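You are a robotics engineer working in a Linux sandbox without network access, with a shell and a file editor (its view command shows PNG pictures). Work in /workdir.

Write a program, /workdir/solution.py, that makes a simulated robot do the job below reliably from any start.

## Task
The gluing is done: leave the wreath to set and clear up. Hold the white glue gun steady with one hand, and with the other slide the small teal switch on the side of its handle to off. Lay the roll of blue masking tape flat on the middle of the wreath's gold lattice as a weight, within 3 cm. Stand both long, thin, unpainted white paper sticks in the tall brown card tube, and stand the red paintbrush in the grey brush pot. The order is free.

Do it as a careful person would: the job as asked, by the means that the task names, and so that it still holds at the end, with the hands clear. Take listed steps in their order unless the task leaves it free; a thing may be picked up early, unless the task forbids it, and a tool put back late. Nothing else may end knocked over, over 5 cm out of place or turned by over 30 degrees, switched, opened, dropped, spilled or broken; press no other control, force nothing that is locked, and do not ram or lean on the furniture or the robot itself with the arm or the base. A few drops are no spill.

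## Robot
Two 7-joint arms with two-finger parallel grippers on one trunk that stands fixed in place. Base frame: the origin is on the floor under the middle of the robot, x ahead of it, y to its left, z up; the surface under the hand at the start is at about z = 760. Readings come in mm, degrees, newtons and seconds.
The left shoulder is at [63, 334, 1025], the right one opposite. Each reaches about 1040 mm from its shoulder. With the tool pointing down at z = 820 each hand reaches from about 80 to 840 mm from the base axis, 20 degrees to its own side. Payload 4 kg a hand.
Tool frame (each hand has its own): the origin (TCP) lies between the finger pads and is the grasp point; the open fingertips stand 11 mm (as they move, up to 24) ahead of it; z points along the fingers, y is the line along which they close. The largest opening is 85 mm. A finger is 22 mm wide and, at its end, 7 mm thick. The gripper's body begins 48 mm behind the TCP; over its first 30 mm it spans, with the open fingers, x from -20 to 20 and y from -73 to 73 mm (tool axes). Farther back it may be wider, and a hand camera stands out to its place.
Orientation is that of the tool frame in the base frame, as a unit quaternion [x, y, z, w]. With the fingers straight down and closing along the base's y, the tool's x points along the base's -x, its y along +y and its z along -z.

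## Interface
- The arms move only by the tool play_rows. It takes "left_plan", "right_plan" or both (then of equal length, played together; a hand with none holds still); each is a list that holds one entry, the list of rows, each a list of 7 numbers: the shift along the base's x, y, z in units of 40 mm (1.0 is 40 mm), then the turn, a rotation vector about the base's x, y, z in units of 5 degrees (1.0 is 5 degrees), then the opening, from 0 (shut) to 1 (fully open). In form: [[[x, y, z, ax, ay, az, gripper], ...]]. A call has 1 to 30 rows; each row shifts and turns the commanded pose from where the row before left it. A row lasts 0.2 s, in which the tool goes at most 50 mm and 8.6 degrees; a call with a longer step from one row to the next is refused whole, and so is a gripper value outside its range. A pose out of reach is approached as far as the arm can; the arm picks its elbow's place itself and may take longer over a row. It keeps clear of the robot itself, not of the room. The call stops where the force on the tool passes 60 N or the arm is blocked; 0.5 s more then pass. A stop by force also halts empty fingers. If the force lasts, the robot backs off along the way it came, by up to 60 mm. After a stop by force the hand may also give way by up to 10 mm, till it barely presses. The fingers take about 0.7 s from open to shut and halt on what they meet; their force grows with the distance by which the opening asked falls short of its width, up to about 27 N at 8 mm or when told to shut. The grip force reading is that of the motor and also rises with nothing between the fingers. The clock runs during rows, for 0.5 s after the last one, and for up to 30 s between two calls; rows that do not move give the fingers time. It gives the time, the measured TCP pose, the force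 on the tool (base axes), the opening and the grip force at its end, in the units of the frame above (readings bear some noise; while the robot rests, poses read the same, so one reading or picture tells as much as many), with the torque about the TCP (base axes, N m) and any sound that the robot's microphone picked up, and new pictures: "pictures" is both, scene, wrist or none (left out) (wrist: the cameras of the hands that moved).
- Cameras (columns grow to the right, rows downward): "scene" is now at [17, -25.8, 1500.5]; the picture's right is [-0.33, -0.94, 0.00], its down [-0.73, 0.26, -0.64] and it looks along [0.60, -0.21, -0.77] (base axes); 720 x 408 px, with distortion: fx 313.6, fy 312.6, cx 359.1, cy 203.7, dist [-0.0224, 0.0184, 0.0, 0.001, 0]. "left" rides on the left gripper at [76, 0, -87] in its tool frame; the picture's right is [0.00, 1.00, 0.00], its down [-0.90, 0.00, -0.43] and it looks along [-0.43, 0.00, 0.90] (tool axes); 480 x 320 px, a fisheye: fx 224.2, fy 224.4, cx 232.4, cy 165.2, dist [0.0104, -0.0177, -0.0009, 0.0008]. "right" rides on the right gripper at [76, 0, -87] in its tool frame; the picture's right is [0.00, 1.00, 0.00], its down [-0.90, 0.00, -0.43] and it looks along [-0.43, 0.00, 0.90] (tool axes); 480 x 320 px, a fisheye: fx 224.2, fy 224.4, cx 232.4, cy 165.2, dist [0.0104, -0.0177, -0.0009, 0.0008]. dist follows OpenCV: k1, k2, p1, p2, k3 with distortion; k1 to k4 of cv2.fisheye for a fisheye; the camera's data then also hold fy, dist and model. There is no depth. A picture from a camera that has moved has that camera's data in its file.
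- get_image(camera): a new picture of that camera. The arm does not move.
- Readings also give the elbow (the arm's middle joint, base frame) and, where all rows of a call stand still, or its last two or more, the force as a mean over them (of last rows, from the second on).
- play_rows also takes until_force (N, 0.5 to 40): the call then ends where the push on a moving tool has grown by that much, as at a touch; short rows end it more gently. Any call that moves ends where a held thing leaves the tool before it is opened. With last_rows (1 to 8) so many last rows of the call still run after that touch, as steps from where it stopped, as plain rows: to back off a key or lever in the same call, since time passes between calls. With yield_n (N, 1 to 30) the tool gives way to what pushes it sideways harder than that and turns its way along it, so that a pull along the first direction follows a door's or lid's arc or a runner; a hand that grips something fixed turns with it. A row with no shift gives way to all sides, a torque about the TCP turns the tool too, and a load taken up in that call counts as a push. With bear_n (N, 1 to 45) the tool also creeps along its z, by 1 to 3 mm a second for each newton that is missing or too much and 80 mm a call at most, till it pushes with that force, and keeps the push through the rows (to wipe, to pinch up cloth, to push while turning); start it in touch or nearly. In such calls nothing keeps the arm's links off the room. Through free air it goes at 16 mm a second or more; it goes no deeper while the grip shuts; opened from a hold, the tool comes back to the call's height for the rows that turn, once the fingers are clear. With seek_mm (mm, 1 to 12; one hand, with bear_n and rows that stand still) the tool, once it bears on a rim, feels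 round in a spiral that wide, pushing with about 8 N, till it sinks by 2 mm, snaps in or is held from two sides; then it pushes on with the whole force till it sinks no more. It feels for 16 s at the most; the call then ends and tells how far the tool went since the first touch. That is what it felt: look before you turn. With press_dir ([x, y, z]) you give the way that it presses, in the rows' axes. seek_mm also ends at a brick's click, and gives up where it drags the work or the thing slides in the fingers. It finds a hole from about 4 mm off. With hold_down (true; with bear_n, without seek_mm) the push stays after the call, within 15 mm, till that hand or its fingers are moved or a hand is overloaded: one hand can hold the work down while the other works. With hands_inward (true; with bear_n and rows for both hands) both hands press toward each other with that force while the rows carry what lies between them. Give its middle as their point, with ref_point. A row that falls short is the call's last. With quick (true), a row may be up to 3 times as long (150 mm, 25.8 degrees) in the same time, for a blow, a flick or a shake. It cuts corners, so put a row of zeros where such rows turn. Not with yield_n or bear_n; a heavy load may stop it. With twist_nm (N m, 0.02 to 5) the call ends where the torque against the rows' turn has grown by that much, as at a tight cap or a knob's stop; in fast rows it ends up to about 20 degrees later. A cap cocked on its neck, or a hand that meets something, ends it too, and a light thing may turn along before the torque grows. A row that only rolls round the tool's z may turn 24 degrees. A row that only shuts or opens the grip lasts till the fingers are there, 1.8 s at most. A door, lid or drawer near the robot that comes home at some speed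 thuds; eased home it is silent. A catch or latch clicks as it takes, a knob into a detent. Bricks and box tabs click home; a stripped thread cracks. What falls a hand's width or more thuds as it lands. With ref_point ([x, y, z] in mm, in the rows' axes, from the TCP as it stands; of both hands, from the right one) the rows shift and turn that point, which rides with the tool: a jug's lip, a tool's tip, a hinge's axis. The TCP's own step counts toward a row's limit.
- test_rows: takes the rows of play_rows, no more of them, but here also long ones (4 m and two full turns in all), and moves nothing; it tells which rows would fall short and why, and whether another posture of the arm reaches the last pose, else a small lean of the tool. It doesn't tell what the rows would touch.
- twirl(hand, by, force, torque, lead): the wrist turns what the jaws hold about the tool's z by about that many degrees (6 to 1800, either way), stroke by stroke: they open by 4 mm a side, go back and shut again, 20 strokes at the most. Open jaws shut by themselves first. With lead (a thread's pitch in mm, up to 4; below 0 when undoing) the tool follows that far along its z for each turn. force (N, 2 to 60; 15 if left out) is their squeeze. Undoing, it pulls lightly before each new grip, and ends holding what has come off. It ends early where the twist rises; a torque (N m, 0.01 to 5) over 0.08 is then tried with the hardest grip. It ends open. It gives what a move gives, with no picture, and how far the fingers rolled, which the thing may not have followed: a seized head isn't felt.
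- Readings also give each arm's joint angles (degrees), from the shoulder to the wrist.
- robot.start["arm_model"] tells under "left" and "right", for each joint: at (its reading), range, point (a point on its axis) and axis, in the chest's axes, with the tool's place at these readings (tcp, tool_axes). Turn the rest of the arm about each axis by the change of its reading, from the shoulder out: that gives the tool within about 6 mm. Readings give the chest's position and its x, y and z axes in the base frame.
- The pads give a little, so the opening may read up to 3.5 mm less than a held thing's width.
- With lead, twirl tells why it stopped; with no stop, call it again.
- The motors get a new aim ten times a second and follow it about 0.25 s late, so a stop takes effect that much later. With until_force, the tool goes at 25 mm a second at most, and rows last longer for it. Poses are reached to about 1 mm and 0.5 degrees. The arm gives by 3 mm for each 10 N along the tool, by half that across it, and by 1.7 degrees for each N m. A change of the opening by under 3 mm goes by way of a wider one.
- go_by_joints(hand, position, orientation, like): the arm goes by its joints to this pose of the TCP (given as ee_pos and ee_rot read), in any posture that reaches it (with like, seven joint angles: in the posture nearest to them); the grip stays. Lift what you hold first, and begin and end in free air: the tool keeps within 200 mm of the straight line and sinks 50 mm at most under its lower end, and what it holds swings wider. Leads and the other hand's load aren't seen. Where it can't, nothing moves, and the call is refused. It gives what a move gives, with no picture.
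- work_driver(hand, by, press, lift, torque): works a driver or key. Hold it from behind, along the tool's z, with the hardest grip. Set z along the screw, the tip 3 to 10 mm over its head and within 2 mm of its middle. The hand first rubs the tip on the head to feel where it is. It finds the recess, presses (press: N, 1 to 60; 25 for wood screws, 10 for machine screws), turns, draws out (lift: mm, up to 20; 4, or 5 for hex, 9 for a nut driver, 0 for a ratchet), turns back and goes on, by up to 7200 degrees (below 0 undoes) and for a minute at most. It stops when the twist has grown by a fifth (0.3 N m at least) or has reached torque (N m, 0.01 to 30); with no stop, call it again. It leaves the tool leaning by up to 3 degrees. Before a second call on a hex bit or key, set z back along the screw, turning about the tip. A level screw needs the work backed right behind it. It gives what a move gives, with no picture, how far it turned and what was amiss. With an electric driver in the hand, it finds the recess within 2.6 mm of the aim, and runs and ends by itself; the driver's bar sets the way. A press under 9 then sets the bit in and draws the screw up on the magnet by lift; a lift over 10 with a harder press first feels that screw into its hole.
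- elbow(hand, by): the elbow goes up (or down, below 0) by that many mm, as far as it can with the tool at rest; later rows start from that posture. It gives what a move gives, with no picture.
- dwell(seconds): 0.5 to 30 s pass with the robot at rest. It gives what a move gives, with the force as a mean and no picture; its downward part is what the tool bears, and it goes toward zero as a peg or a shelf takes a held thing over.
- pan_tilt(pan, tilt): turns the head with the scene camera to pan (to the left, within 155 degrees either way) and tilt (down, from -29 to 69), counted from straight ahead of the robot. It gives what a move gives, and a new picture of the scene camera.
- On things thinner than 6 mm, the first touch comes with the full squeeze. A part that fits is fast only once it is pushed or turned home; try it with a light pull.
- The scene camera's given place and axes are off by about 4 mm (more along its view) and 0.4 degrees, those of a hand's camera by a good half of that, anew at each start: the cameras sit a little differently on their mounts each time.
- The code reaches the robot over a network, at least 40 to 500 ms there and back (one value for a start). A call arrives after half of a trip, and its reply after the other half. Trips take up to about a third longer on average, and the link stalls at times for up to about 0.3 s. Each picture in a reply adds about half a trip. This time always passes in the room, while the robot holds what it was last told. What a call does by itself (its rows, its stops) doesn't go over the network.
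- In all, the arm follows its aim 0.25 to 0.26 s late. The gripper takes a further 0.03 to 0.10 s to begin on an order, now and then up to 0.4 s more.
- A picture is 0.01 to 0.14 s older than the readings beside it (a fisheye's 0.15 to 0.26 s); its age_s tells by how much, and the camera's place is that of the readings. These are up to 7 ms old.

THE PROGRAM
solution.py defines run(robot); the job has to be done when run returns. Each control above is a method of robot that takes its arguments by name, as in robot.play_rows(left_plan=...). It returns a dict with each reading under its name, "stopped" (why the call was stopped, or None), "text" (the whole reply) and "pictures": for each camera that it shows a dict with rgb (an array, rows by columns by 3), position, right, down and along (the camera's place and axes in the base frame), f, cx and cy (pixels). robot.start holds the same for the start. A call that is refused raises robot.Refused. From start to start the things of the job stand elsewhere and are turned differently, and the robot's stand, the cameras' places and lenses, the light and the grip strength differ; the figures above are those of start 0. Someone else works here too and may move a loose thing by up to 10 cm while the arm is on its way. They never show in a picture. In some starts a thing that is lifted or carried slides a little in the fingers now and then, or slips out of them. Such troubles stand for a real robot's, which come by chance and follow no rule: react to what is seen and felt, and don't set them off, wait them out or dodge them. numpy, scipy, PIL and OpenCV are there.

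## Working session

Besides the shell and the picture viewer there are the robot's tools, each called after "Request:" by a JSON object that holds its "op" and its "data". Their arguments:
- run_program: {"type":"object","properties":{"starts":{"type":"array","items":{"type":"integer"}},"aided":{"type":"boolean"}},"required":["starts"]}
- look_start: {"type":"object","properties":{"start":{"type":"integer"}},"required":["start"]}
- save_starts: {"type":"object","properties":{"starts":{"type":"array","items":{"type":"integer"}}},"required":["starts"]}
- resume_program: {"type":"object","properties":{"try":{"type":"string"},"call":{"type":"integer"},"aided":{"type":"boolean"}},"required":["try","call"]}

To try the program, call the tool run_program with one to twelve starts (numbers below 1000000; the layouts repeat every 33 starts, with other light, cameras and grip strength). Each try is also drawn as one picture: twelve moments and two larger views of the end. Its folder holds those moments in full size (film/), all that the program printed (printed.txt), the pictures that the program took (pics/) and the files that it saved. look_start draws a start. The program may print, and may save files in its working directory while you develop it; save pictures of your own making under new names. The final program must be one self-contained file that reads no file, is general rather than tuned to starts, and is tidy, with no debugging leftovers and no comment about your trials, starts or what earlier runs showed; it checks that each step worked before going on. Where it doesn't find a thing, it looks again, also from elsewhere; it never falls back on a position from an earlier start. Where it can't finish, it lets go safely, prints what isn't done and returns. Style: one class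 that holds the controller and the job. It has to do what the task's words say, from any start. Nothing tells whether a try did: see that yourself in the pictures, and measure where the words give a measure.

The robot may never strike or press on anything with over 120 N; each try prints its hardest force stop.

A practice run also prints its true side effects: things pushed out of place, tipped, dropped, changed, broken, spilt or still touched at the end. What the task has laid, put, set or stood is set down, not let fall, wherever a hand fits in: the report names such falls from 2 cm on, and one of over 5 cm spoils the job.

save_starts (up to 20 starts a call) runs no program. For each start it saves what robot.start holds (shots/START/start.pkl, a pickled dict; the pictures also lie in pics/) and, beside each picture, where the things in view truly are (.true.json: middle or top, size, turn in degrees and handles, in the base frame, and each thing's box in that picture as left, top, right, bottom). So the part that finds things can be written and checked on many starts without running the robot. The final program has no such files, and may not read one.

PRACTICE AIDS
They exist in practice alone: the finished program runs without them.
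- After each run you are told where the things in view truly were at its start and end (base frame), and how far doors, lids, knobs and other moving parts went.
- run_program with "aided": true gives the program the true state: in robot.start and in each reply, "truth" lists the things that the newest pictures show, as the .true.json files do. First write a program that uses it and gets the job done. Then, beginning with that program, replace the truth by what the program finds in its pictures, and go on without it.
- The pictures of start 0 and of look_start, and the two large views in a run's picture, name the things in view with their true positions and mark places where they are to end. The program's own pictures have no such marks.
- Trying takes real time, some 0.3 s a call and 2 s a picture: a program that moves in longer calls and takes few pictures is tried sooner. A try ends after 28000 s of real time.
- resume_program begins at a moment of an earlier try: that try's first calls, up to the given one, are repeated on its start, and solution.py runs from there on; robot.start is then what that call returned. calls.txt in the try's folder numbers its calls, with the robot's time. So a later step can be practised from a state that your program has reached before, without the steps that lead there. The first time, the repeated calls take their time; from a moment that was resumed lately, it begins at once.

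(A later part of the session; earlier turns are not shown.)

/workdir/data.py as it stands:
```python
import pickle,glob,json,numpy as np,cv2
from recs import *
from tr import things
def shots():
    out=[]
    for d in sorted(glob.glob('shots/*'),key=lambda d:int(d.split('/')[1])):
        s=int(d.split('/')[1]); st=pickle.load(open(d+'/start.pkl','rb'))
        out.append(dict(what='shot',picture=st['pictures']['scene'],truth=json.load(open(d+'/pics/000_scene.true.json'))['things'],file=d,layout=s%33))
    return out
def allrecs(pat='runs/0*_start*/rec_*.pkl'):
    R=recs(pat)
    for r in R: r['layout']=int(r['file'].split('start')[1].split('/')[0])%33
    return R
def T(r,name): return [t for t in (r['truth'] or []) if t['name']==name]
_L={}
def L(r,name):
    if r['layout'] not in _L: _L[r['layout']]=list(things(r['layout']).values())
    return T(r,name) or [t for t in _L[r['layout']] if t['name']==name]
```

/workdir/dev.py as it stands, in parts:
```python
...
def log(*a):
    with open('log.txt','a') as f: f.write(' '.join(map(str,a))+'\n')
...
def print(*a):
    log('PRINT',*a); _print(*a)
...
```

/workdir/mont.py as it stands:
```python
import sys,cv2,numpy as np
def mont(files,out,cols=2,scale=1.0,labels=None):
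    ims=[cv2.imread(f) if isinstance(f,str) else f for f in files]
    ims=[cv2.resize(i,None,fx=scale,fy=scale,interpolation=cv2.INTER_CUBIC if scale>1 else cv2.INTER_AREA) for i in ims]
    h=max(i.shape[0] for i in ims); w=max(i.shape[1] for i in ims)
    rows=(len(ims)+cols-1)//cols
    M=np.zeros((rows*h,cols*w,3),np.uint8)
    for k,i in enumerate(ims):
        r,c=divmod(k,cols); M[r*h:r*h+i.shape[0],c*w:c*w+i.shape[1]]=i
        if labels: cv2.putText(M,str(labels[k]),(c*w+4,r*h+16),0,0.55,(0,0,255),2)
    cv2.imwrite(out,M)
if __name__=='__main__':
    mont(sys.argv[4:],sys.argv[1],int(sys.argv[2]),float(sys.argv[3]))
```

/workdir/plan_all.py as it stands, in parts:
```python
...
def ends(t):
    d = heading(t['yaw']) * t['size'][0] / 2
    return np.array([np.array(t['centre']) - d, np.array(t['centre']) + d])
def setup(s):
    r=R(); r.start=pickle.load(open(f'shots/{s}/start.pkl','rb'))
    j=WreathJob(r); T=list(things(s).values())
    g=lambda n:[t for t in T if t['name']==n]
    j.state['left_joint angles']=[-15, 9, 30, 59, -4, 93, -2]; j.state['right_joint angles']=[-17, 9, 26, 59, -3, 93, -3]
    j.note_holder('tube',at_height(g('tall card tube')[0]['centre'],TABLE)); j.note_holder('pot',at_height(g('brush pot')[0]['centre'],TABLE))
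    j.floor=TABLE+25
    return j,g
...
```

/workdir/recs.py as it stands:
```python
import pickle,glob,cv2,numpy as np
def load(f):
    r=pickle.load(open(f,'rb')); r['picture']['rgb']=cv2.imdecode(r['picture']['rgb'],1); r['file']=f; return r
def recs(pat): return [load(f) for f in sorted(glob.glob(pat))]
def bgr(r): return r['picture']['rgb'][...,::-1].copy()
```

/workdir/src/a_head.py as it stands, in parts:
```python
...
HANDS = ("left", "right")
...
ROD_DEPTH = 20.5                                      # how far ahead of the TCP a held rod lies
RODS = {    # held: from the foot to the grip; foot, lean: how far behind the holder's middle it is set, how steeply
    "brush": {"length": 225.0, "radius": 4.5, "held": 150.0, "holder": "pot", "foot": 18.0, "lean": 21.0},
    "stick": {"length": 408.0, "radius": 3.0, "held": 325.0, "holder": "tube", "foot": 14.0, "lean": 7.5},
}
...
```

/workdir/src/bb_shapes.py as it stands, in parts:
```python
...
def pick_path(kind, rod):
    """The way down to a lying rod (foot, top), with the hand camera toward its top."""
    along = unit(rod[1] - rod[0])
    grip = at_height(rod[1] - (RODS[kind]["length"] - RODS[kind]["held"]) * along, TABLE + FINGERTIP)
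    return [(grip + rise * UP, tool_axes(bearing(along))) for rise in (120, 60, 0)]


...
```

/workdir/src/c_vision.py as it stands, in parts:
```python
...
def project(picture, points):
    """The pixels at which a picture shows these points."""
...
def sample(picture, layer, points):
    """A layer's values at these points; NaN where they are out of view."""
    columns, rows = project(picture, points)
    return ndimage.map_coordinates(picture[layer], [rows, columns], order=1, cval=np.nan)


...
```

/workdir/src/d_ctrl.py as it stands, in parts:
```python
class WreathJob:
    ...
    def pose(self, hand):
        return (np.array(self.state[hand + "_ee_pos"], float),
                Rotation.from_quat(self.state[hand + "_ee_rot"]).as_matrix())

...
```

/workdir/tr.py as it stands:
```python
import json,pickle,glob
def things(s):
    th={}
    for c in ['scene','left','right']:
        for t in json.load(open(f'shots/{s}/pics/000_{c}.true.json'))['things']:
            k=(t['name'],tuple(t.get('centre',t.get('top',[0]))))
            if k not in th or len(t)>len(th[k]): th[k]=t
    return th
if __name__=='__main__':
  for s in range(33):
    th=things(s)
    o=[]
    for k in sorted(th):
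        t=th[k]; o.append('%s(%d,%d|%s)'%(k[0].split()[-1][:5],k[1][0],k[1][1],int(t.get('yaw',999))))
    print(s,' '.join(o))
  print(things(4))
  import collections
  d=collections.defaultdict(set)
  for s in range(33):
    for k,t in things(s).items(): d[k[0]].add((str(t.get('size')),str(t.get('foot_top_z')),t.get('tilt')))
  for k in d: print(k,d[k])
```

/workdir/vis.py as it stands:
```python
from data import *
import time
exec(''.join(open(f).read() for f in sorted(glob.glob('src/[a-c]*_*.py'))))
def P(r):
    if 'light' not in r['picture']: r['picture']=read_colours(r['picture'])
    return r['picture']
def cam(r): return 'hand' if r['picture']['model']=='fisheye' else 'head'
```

View /workdir/v/t.png

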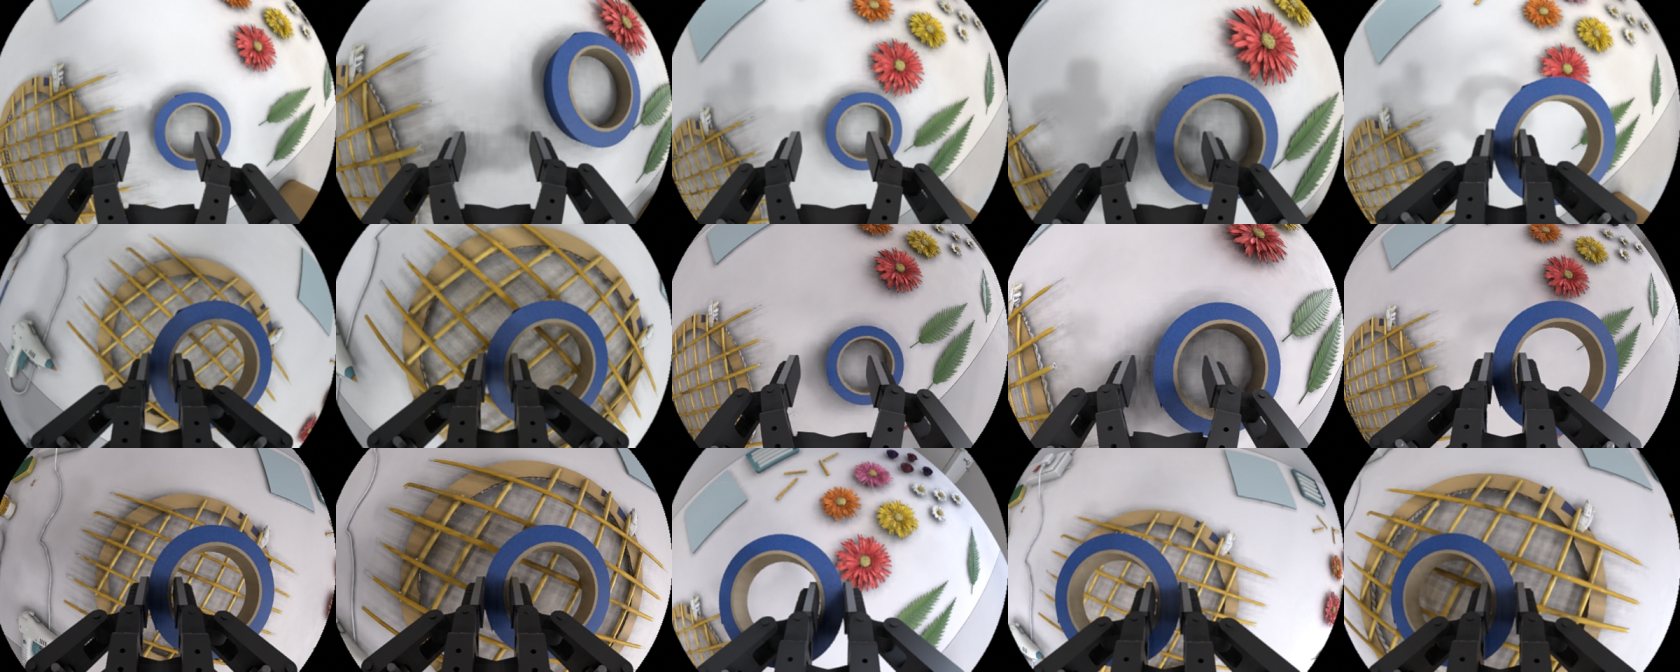

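```bash
cd /workdir && cat > ev6.py <<'E'
from vis import *
import sys
from mont import mont
np.set_printoptions(suppress=True,linewidth=160)
ims=[];lab=[]
def held_top(picture, kind, pose):
    ahead, across = np.arange(25.0, 106.0), np.arange(-16.0, 16.1, 0.5)
    points = pose[0] + np.stack(np.broadcast_arrays(ahead[:, None], across, ROD_DEPTH), -1) @ pose[1].T
    light = ndimage.gaussian_filter(np.nan_to_num(sample(picture, "light", points)), (1.5, 0.7))
    spread = ndimage.morphological_gradient(light, (1, int(4 * RODS[kind]["radius"]) + 5))
    fine = np.abs(ndimage.gaussian_filter1d(light, 2, order=2))
    fine = ndimage.uniform_filter1d(fine, int(4 * RODS[kind]["radius"]) + 5)
    mid = 24 + np.argmax(fine[:25, 24:41].mean(0))
    f = fine[:, mid]
    ref = np.median(f[:25])
    return ahead[np.argmax(np.cumsum(np.clip(f / ref, 0, 0.8) - 0.4))], ref, f
for r in allrecs(sys.argv[1] if len(sys.argv)>1 else 'runs/00[78]_start*/rec_*lifted.pkl'):
    p=P(r); h=min(HANDS,key=lambda h:np.linalg.norm(r['poses'][h][0]-p['position'])); X,A=r['poses'][h]
    w=r['widths'][h]
    if w>14: continue
    kind='brush' if w>7.5 else 'stick'
    top,ref,f=held_top(p,kind,(X,A))
    o=np.moveaxis(np.mgrid[110:10:-0.5,-16:16:0.5],0,-1); pts=X+np.concatenate([o,np.full(o.shape[:2]+(1,),ROD_DEPTH)],2)@A.T
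    c,w_=project(p,pts); im=cv2.remap(bgr(r),c.astype(np.float32),w_.astype(np.float32),cv2.INTER_LINEAR)
    y=int((110-top)*2); im[y,:10]=(0,0,255)
    ims.append(im); lab.append('%d'%top)
    print(kind[0],int(top),'%.4f'%ref,end=' | ')
mont(ims,'v/t.png',18,1.4,lab)
E
python3 ev6.py
```

```text
b 72 0.0235 | s 68 0.0081 | s 83 0.0135 | s 83 0.0105 | b 74 0.0188 | s 86 0.0146 | s 81 0.0147 | b 77 0.0123 | s 81 0.0146 | s 83 0.0143 | b 76 0.0120 | s 82 0.0190 | s 83 0.0092 | b 75 0.0189 | s 86 0.0148 | s 79 0.0140 | b 75 0.0156 | s 61 0.0127 | s 63 0.0170 | b 79 0.0164 | s 87 0.0175 | s 77 0.0220 | b 73 0.0167 | s 80 0.0215 | s 60 0.0232 | b 75 0.0190 | s 83 0.0172 | s 79 0.0200 | b 76 0.0094 | s 82 0.0133 | s 86 0.0067 | b 77 0.0149 | s 84 0.0177 | s 86 0.0159 | b 74 0.0185 | s 76 0.0157 | s 68 0.0220 | 
```

View /workdir/v/t.png

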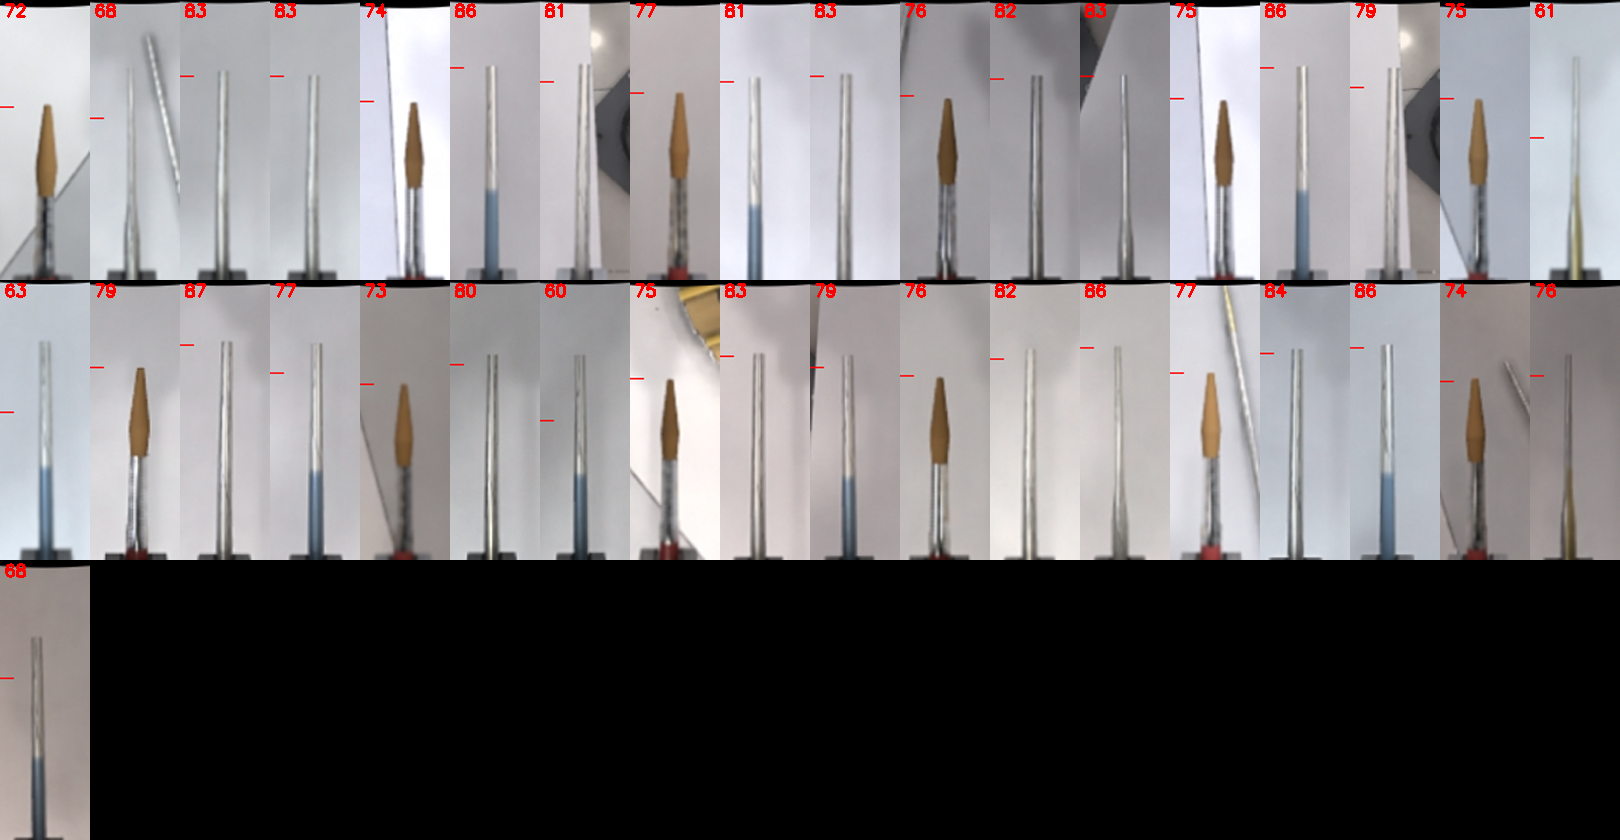

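```bash
cd /workdir && python3 - <<'E'
s=open('ev6.py').read()
old=s[s.index('def held_top'):s.index('for r in allrecs')]
new='''def held_top(picture, kind, pose):
    ahead, across = np.arange(25.0, 106.0), np.arange(-20.0, 20.1, 0.5)
    points = pose[0] + np.stack(np.broadcast_arrays(ahead[:, None], across, ROD_DEPTH), -1) @ pose[1].T
    light = np.nan_to_num(sample(picture, "light", points))
    fine = ndimage.uniform_filter1d(np.abs(ndimage.gaussian_filter(light, (2.5, 2), order=(0, 2))), 13)
    line = fine[:, np.argmax(fine[:30].mean(0) * (np.abs(across) < 5))]
    ref=np.percentile(fine,35)
    evidence = np.clip(np.log(line / np.sqrt(ref * np.percentile(line[:30],30)) + 1e-9), -0.5, 0.5)
    return ahead[np.argmax(np.cumsum(evidence))], ref, line
'''
open('ev6.py','w').write(s.replace(old,new))
E
python3 ev6.py
```

```text
b 75 0.0005 | s 81 0.0008 | s 86 0.0005 | s 84 0.0005 | b 76 0.0005 | s 88 0.0005 | s 82 0.0007 | b 79 0.0005 | s 84 0.0005 | s 84 0.0005 | b 78 0.0010 | s 84 0.0005 | s 85 0.0005 | b 77 0.0005 | s 88 0.0005 | s 82 0.0007 | b 77 0.0005 | s 89 0.0005 | s 88 0.0005 | b 82 0.0005 | s 89 0.0006 | s 88 0.0005 | b 75 0.0005 | s 84 0.0005 | s 83 0.0005 | b 77 0.0009 | s 85 0.0006 | s 84 0.0006 | b 79 0.0005 | s 86 0.0005 | s 87 0.0005 | b 105 0.0009 | s 86 0.0006 | s 89 0.0005 | b 77 0.0005 | s 84 0.0005 | s 83 0.0005 | 
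```

```bash
cd /workdir && cat > ev7.py <<'E'
from vis import *
import sys
from mont import mont
np.set_printoptions(suppress=True,linewidth=160)
ims=[];lab=[]
for r in allrecs(sys.argv[1] if len(sys.argv)>1 else 'runs/008_start*/rec_*hover_*.pkl'):
    p=P(r); kind=r['what'].split()[1]; h=min(HANDS,key=lambda h:abs(r['widths'][h]-7)); X,A=r['poses'][h]
    o=np.moveaxis(np.mgrid[130:-420:-2.,-90:90:2.],0,-1); pts=X+ROD_DEPTH*A[:,2]+o@A[:,[0,2]].T
    c,w_=project(p,pts); im=cv2.remap(bgr(r),c.astype(np.float32),w_.astype(np.float32),cv2.INTER_LINEAR)
    ims.append(im); lab.append(r['file'].split('start')[1].split('/')[0])
mont(ims,'v/t.png',12,1.6,lab)
E
python3 ev7.py
```

```text
(no output)
```

View /workdir/v/t.png

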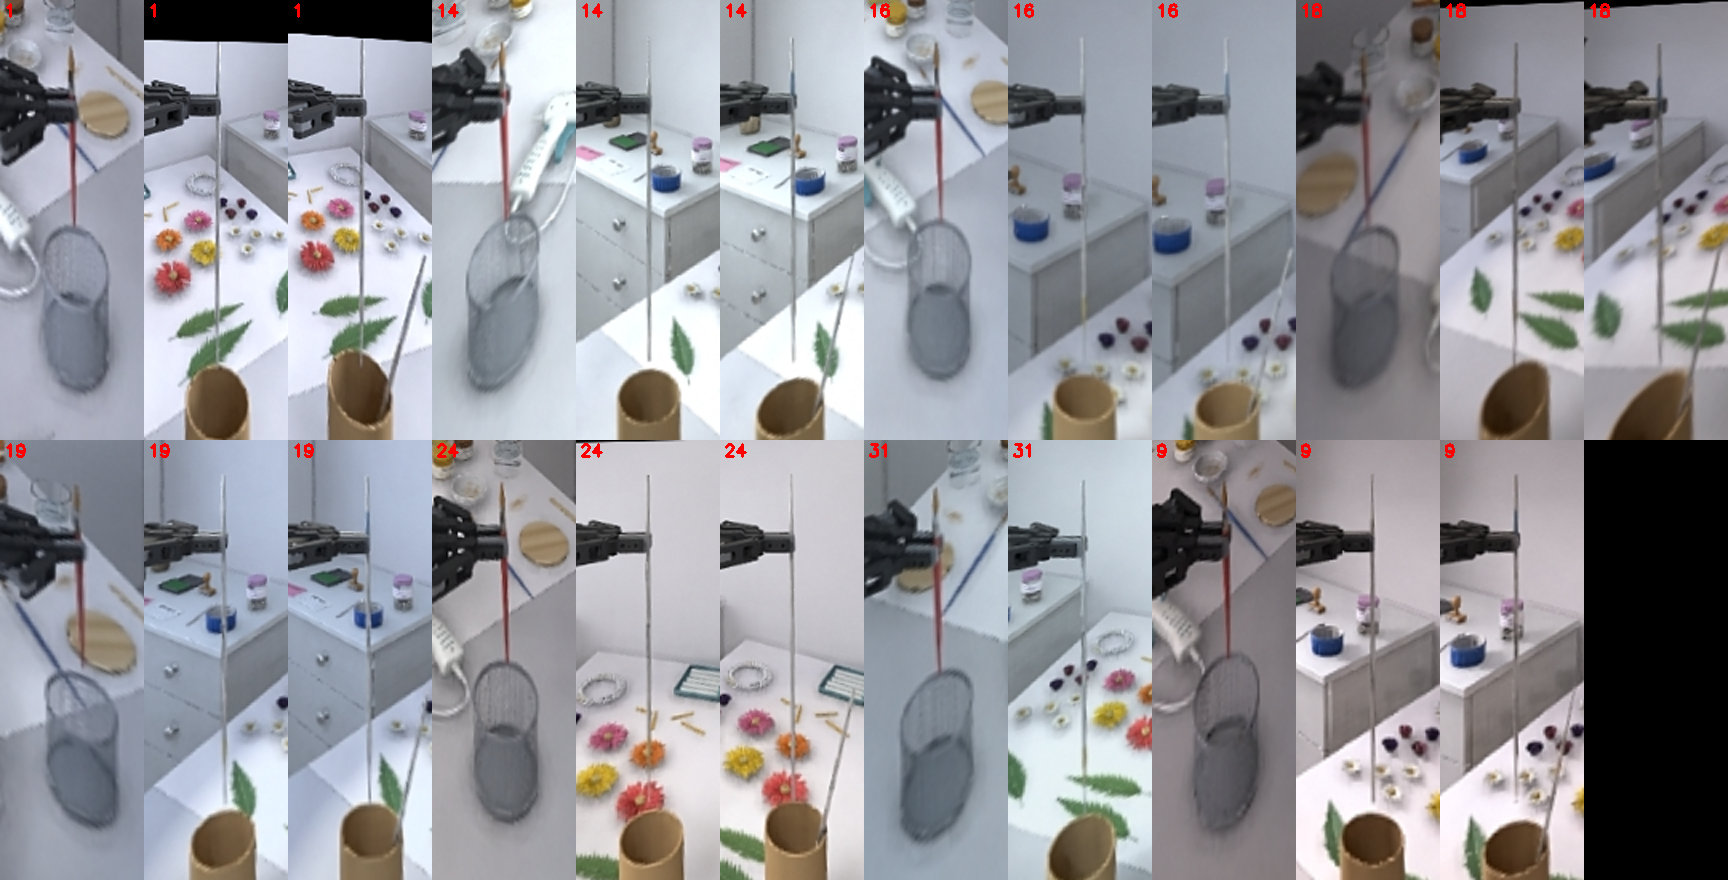

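```bash
cd /workdir && cat > m3.py <<'E'
from vis import *
from mont import mont
ims=[];lab=[]
for r in allrecs('runs/008_start*/rec_*stood_*.pkl'):
    if cam(r)=='hand': ims.append(bgr(r)); lab.append(r['file'].split('start')[1].split('/')[0])
mont(ims[:15],'v/t.png',3,1.0,lab)
E
python3 m3.py
```

```text
(no output)
```

View /workdir/v/t.png

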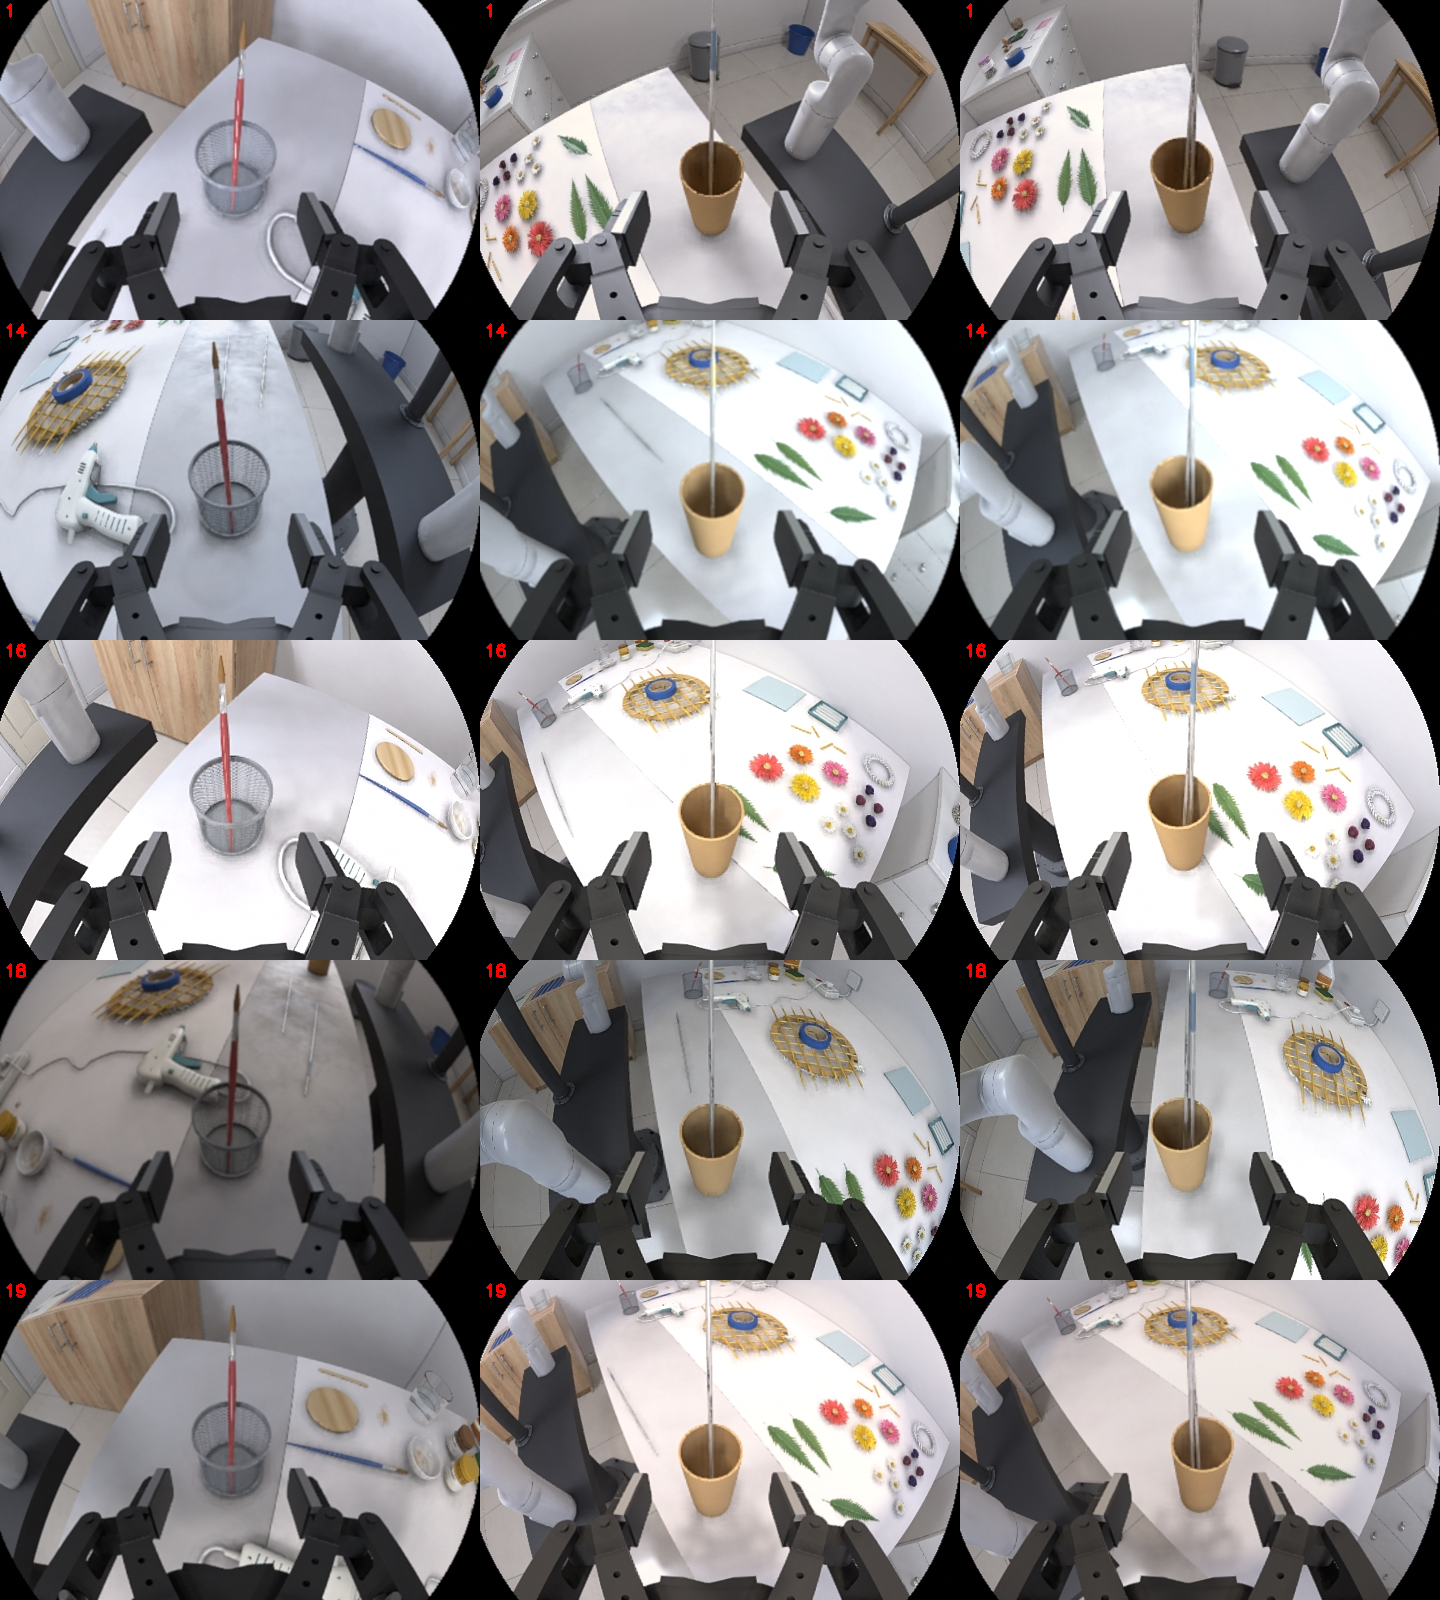

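```bash
cd /workdir && tail -22 runs/008_start31/log.txt | cut -c1-260; cat runs/008_start31/printed.txt | cut -c1-300 | tail -20; cat plan_all.py plan_rest.py | head -90
```

```text
#146 t=223.2 play r [393.2, -444.8, 1111.3] F[-0.4, -0.5, 1.0] w70.1 g0.0 
  >> stood stick stick [428.0, -316.0, 968.0] -104.0 78 [767.0, 1168.0] in tool [-40.3   0.6 191.5]
  >> stood stick stick [428.0, -316.0, 968.0] -104.0 78 [767.0, 1168.0] in tool [-40.3   0.6 191.5]
#150 t=228.5 go_b r [426.3, -543.3, 1123.2] F[-0.9, 0.7, 0.7] w70.1 g0.0  dq=3.6 dp=0.6 J[-73, 23, -43, 74, -7, 91, 48]
#151 t=232.3 go_b r [420.0, -620.1, 1270.0] F[0.2, 0.2, -0.4] w70.1 g0.1  dq=0.9 dp=0.1 J[-57, 11, -27, 58, 9, 93, -12]
#154 t=235.9 play r [420.2, -620.3, 1270.2] F[-0.9, 0.3, 0.2] w30.1 g0.0 
#155 t=238.9 go_b r [574.5, -421.2, 1216.3] F[0.2, 0.9, 0.0] w30.1 g0.0  dq=4.7 dp=0.6 J[-30, 14, -30, 66, 12, 78, -56]
#156 t=241.9 go_b r [597.8, -145.4, 1159.5] F[-0.1, -0.4, 0.2] w30.1 g0.1  dq=1.7 dp=0.5 J[2, 17, -25, 74, 12, 62, -97]
#157 t=245.1 go_b r [377.4, -46.9, 903.7] F[0.5, 0.1, -0.2] w30.1 g0.0  dq=1.1 dp=0.4 J[30, 26, -16, 103, 9, 52, -147]
#160 t=247.9 play r [376.9, -47.0, 804.9] F[-0.2, 0.3, 0.0] w30.1 g0.1 
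#161 t=250.4 play r [377.3, -46.5, 783.7] F[-0.2, -1.3, 0.2] w30.1 g0.1 {'until_force': 2.0} touch
#162 t=251.2 play r [377.4, -47.7, 784.5] F[0.1, -0.3, -0.7] w30.1 g0.0 
#165 t=254.1 play r [377.3, -47.6, 784.5] F[0.6, 1.0, -0.9] w5.7 g30.1 
#166 t=255.9 play r [376.6, -48.3, 901.0] F[-0.6, 0.2, 0.3] w5.7 g31.0 
  >> lifted stick [391.0, 73.0, 879.0] 83.0 2 [876.0, 882.0] in tool [-1.222e+02  1.000e-01  2.090e+01]
#169 t=261.4 go_b r [521.7, -80.3, 915.3] F[-0.7, 0.5, 0.8] w5.7 g30.7  dq=0.1 dp=0.5 J[10, 32, -22, 92, 7, 48, -96]
#170 t=264.7 go_b r [665.3, -187.8, 952.2] F[0.3, -0.1, 0.5] w5.7 g30.7  dq=1.0 dp=0.6 J[-14, 38, -33, 82, 7, 43, -49]
#171 t=268.8 go_b r [572.0, -193.8, 1299.3] F[0.0, 0.6, 0.0] w5.7 g30.8  dq=1.3 dp=0.6 J[-47, 29, -64, 61, -23, 77, 13]
#172 t=273.1 go_b r [266.3, -196.3, 1548.9] F[-0.2, -0.1, 1.3] w5.7 g30.3  dq=1.3 dp=0.5 J[-79, 20, -97, 40, -50, 111, 73]
PRINT stand_stick: it found no way there; nothing moved
  >> trouble stick [326.0, -213.0, 1441.0] -31.0 70 [1273.0, 1610.0] in tool [-122.7   -0.2   21. ]
#174 t=274.6 play r [266.3, -195.8, 1595.1] F[-0.6, 0.2, 0.7] w5.7 g31.0 
    ~~~~~~~~~~~^^
  File "solution.py", line 747, in let_go
    self.reach(hand, [[shifted(pose, rise * UP) for rise in (115, 50)]], floor=TABLE - 25)
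    ~~~~~~~~~~^^^^^^^^^^^^^^^^^^^^^^^^^^^^^^^^^^^^^^^^^^^^^^^^^^^^^^^^^^^^^^^^^^^^^^^^^^^^
  File "solution.py", line 436, in reach
    self.travel(hand, choice[2])
    ~~~~~~~~~~~^^^^^^^^^^^^^^^^^
  File "solution.py", line 419, in travel
    reply = self.call("go_by_joints", hand=hand, position=tcp[0].tolist(), like=joints.tolist(),
                      orientation=Rotation.from_matrix(tool[0]).as_quat().tolist())
  File "solution.py", line 793, in call
    r = WreathJob.call(self, control, **a)
  File "solution.py", line 255, in call
    reply = getattr(self.robot, control)(**arguments)
    return self._answer()
           ~~~~~~~~~~~~^^
Refused: it found no way there; nothing moved
import sys, pickle, time, numpy as np, glob
src=''.join(open(f).read() for f in sorted(glob.glob('src/[a-y]*_*.py')))
exec(src)
from tr import things
class R: pass
def ends(t):
    d = heading(t['yaw']) * t['size'][0] / 2
    return np.array([np.array(t['centre']) - d, np.array(t['centre']) + d])
def setup(s):
    r=R(); r.start=pickle.load(open(f'shots/{s}/start.pkl','rb'))
    j=WreathJob(r); T=list(things(s).values())
    g=lambda n:[t for t in T if t['name']==n]
    j.state['left_joint angles']=[-15, 9, 30, 59, -4, 93, -2]; j.state['right_joint angles']=[-17, 9, 26, 59, -3, 93, -3]
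    j.note_holder('tube',at_height(g('tall card tube')[0]['centre'],TABLE)); j.note_holder('pot',at_height(g('brush pot')[0]['centre'],TABLE))
    j.floor=TABLE+25
    return j,g
if __name__=='__main__':
  for s in range(33):
    j,g=setup(s); t=g('glue gun')[0]; a=t['yaw']+90
    gun=dict(switch=at_height(np.array(t['centre']) + turn(UP, a) @ [15.5, 47.7, 0], SWITCH_TOP), angle=a)
    def approach(gun, flip, lean, back=110):
        grip = at_height(gun["switch"], 0) + turn(UP, gun["angle"]) @ HANDLE_GRIP
        axes = tool_axes(gun["angle"] + HANDLE_BEARING + 180 * flip, -lean if flip else lean)
        return [(grip - back * axes[:, 2], axes) for back in (back, 50, 0)]
    j.opening['left']=60
    o=[]
    for flip in (0,1):
      for lean in (42,35,28,20,10,0):
        b=j.best_posture('left',[approach(gun,flip,lean)],floor=TABLE-10)
        o.append('%5.1f'%b[0] if b else '  -  ')
    print(s,t['centre'][:2],g('brush pot')[0]['centre'][:2],' '.join(o))
from plan_all import *
for s in range(33):
    j,g=setup(s); o=[s]; t0=time.time()
    try: o.append(j.plan_tape(np.array(g('masking tape')[0]['centre'])-[0,0,12],np.array(g('lattice')[0]['top'])))
    except RuntimeError as e: o.append(str(e))
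    gx=g('glue gun')[0]['centre']
    br=[t for t in g('art brush') if abs(t['centre'][1]-gx[1]-237)>8][0]
    try: o.append(j.plan_rod('brush',[ends(br)])[0])
    except RuntimeError as e: o.append(str(e))
    j.stood['brush']=[90]; j.note_holder('pot',j.holders['pot'])
    for st in g('unpainted paper stick'):
        e=ends(st)
        try: o.append(j.plan_rod('stick',[e,e[::-1]])[0])
        except RuntimeError as e: o.append(str(e))
    print(*o,'%.1fs'%(time.time()-t0))
```

```bash
cd /workdir && python3 - <<'E'
from data import *
for s in (0,7):
    T_=list(things(s).values()); w=np.array([t for t in T_ if t['name']=='lattice'][0]['top'])
    print(s,w)
    for t in T_:
        z=t.get('foot_top_z',[0,t.get('top_z',0)])[1]
        if z>800 and 'centre' in t: print('  ',t['name'],(np.array(t['centre'])-w)[:2],z,t.get('size'))
P=[]
for s in range(33):
    T_=list(things(s).values()); w=np.array([t for t in T_ if t['name']=='lattice'][0]['top'])
    P.append([*(np.array([t for t in T_ if t['name']==n][0]['centre'])-w)[:2]] for n in ())
    print(s,w[:2].astype(int),*[(np.array([t for t in T_ if t['name']==n][0]['centre']))[:2].astype(int) for n in ('masking tape','tall card tube','brush pot')],end=' | ' if s%2==0 else '\n')
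E
```

```text
0 [834. -38. 788.]
   glue gun [-206.  274.] 801.0 [173.0, 32.0, 174.0]
   tall card tube [-326. -418.] 980.0 [80.0, 80.0, 220.0]
   brush pot [-487.  200.] 858.0 [80.0, 80.0, 98.0]
7 [834.  12. 788.]
   glue gun [-206.  274.] 801.0 [173.0, 32.0, 174.0]
   tall card tube [-481. -469.] 980.0 [80.0, 80.0, 220.0]
   brush pot [-426.  324.] 858.0 [80.0, 80.0, 98.0]
0 [834 -38] [ 759 -330] [ 508 -456] [347 162] | 1 [784  62] [ 676 -259] [ 368 -278] [398 404]
2 [884  62] [ 880 -294] [ 479 -391] [442 505] | 3 [834 -38] [ 875 -367] [ 562 -290] [365 355]
4 [784  12] [ 766 -358] [ 389 -520] [307 275] | 5 [834  12] [ 608 -291] [ 411 -360] [334 392]
6 [834 -38] [ 605 -338] [ 448 -396] [338  40] | 7 [834  12] [ 667 -288] [ 353 -457] [408 336]
8 [834  62] [ 893 -272] [ 383 -452] [439 479] | 9 [784 -38] [ 691 -335] [ 470 -509] [377 281]
10 [784  62] [ 681 -245] [ 536 -180] [353 501] | 11 [784 -38] [ 771 -406] [ 391 -517] [406 185]
12 [834  12] [ 762 -281] [ 514 -501] [343 309] | 13 [834  62] [ 730 -247] [ 344 -358] [426 548]
14 [834 -38] [ 616 -330] [ 393 -523] [440 263] | 15 [884 -38] [ 751 -360] [ 456 -549] [506 454]
16 [834  12] [ 601 -288] [ 553 -528] [440 331] | 17 [784  12] [ 688 -287] [ 435 -331] [355 331]
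18 [784 -38] [ 757 -375] [ 337 -376] [466 383] | 19 [834  12] [ 747 -307] [ 410 -482] [517 463]
20 [884 -38] [ 817 -362] [ 389 -496] [431 331] | 21 [884 -38] [ 861 -394] [ 623 -586] [461 418]
22 [834  62] [ 665 -236] [ 536 -403] [495 507] | 23 [834  12] [ 822 -336] [ 361 -359] [416 482]
24 [834  12] [ 723 -274] [ 558 -307] [432 355] | 25 [784  12] [ 616 -271] [ 364 -325] [327 314]
26 [784  12] [ 865 -342] [ 419 -431] [348 350] | 27 [834 -38] [ 820 -382] [ 409 -526] [349 358]
28 [834  62] [ 871 -282] [ 463 -359] [398 554] | 29 [834  12] [ 680 -300] [ 330 -362] [380 314]
30 [834  12] [ 843 -342] [ 513 -397] [404 470] | 31 [834  12] [ 868 -335] [ 421 -346] [425 399]
32 [784  12] [ 805 -351] [ 365 -557] [337 262] | 
```

```bash
cd /workdir && cat > m4.py <<'E'
from vis import *
r=allrecs('runs/008_start9/rec_001_survey.pkl')[0]; p=P(r)
o=np.moveaxis(np.mgrid[1300:100:-1.5,900:-1100:-1.5],0,-1); pts=np.concatenate([o,np.full(o.shape[:2]+(1,),760.)],2)
c,w=project(p,pts); im=cv2.remap(bgr(r),c.astype(np.float32),w.astype(np.float32),cv2.INTER_LINEAR)
for x in range(200,1300,100):
    cv2.putText(im,str(x),(2,int((1300-x)/1.5)),0,0.45,(0,0,255),1); im[int((1300-x)/1.5),::6]=(0,0,255)
for y in range(-1000,900,100):
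    cv2.putText(im,str(y),(int((900-y)/1.5),12),0,0.4,(0,0,255),1); im[::6,int((900-y)/1.5)]=(0,0,255)
cv2.imwrite('v/t.png',im)
E
python3 m4.py
```

```text
(no output)
```

View /workdir/v/t.png

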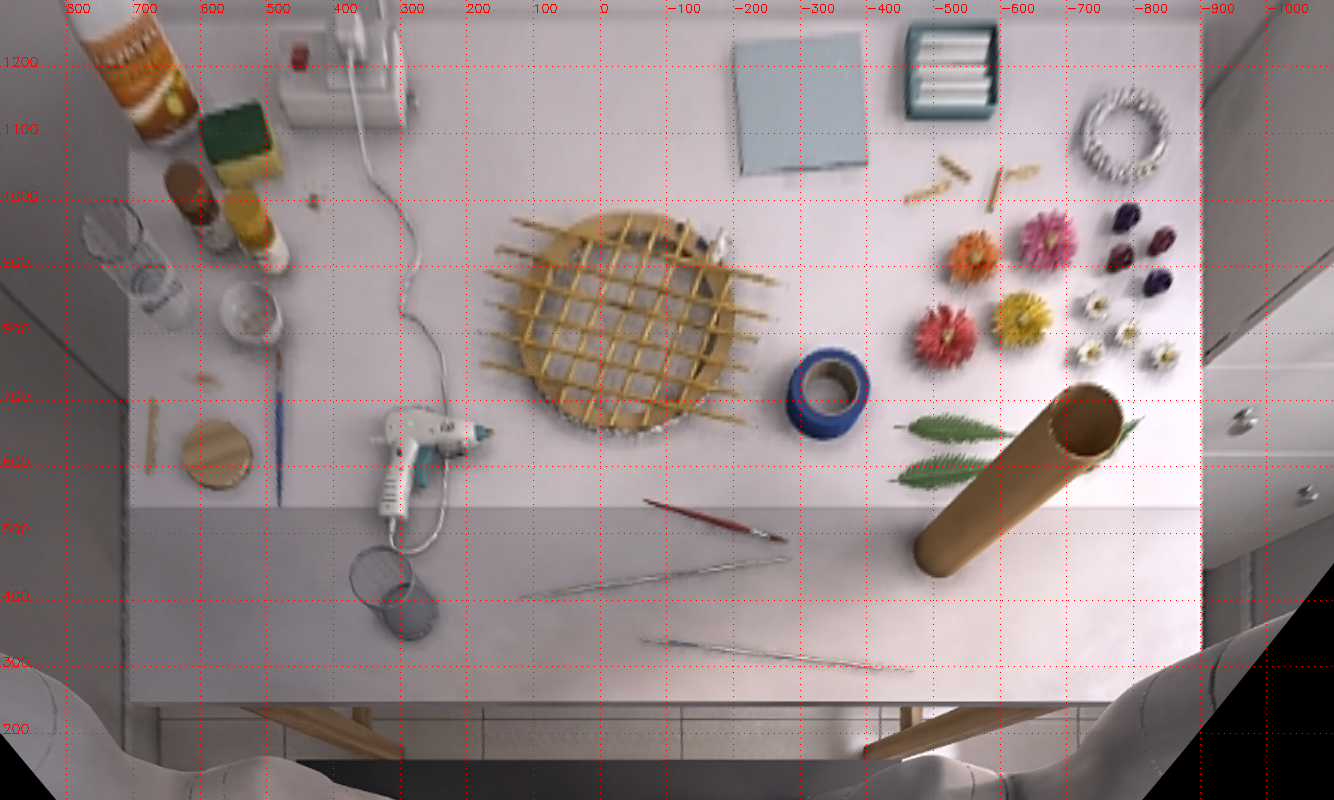

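```bash
cd /workdir && cat > m5.py <<'E'
from plan_all import *
o=[]
for s in range(33):
    j,g=setup(s); gx=g('glue gun')[0]['centre']
    br=ends([t for t in g('art brush') if abs(t['centre'][1]-gx[1]-237)>8][0]); S=[ends(t) for t in g('unpainted paper stick')]
    d=lambda p,e:int(np.linalg.norm((np.linspace(*e,200)-p)[:,:2],axis=1).min())
    gb=pick_path('brush',br)[-1][0]
    hd=lambda p:int(min(np.linalg.norm((p-c)[:2]) for c in j.holders.values()))
    print(s,'brush',min(d(gb,e) for e in S),hd(gb),'sticks',[(d(pick_path('stick',x)[-1][0],S[1-i]),hd(pick_path('stick',x)[-1][0])) for i in (0,1) for x in (S[i],S[i][::-1])], 'minx',int(min(e[:,0].min() for e in S)-gx[0]+330))
E
python3 m5.py
```

```text
0 brush 115 182 sticks [(36, 195), (87, 240), (80, 236), (29, 193)] minx 77
1 brush 121 226 sticks [(102, 151), (172, 304), (123, 266), (194, 235)] minx 4
2 brush 63 455 sticks [(41, 213), (100, 447), (54, 274), (112, 393)] minx 61
3 brush 55 221 sticks [(130, 312), (47, 129), (68, 107), (151, 322)] minx 23
4 brush 124 350 sticks [(111, 329), (195, 241), (222, 118), (113, 320)] minx 21
5 brush 68 405 sticks [(132, 271), (115, 243), (111, 201), (128, 352)] minx 43
6 brush 129 286 sticks [(63, 80), (114, 165), (53, 153), (145, 228)] minx 105
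7 brush 86 390 sticks [(123, 291), (160, 269), (156, 312), (118, 274)] minx 8
8 brush 94 451 sticks [(144, 283), (177, 430), (176, 395), (142, 327)] minx -2
9 brush 53 300 sticks [(186, 211), (107, 391), (121, 247), (123, 306)] minx 41
10 brush 127 201 sticks [(50, 192), (29, 331), (54, 121), (33, 320)] minx 124
11 brush 103 178 sticks [(159, 238), (100, 272), (132, 298), (82, 165)] minx 2
12 brush 37 382 sticks [(127, 392), (119, 183), (108, 293), (200, 393)] minx 86
13 brush 73 484 sticks [(69, 325), (109, 343), (125, 274), (83, 429)] minx 58
14 brush 105 328 sticks [(104, 315), (74, 233), (82, 296), (111, 265)] minx 21
15 brush 97 521 sticks [(254, 213), (139, 448), (133, 491), (221, 281)] minx 42
16 brush 70 419 sticks [(159, 407), (142, 280), (156, 390), (139, 237)] minx 41
17 brush 110 327 sticks [(122, 214), (51, 244), (34, 189), (91, 293)] minx 48
18 brush 102 385 sticks [(79, 311), (95, 228), (111, 181), (73, 362)] minx 96
19 brush 127 494 sticks [(134, 241), (151, 480), (139, 318), (156, 393)] minx 24
20 brush 86 462 sticks [(114, 323), (43, 278), (122, 309), (52, 324)] minx 43
21 brush 88 450 sticks [(159, 254), (122, 487), (135, 376), (129, 402)] minx 31
22 brush 156 397 sticks [(109, 446), (71, 253), (116, 423), (78, 332)] minx 38
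23 brush 40 363 sticks [(62, 381), (165, 164), (137, 222), (34, 415)] minx -18
24 brush 63 256 sticks [(87, 296), (83, 276), (83, 198), (87, 300)] minx 11
25 brush 52 278 sticks [(160, 218), (97, 204), (163, 192), (100, 264)] minx 23
26 brush 45 358 sticks [(67, 266), (142, 279), (122, 387), (47, 188)] minx 112
27 brush 165 468 sticks [(117, 247), (71, 415), (110, 263), (64, 384)] minx 45
28 brush 87 448 sticks [(146, 369), (123, 143), (130, 238), (166, 440)] minx 23
29 brush 85 341 sticks [(98, 272), (157, 198), (79, 252), (130, 275)] minx -15
30 brush 41 422 sticks [(75, 441), (65, 231), (66, 305), (86, 331)] minx 64
31 brush 50 385 sticks [(83, 206), (102, 302), (120, 184), (87, 332)] minx 69
32 brush 144 347 sticks [(68, 386), (115, 192), (100, 289), (53, 307)] minx -3
```

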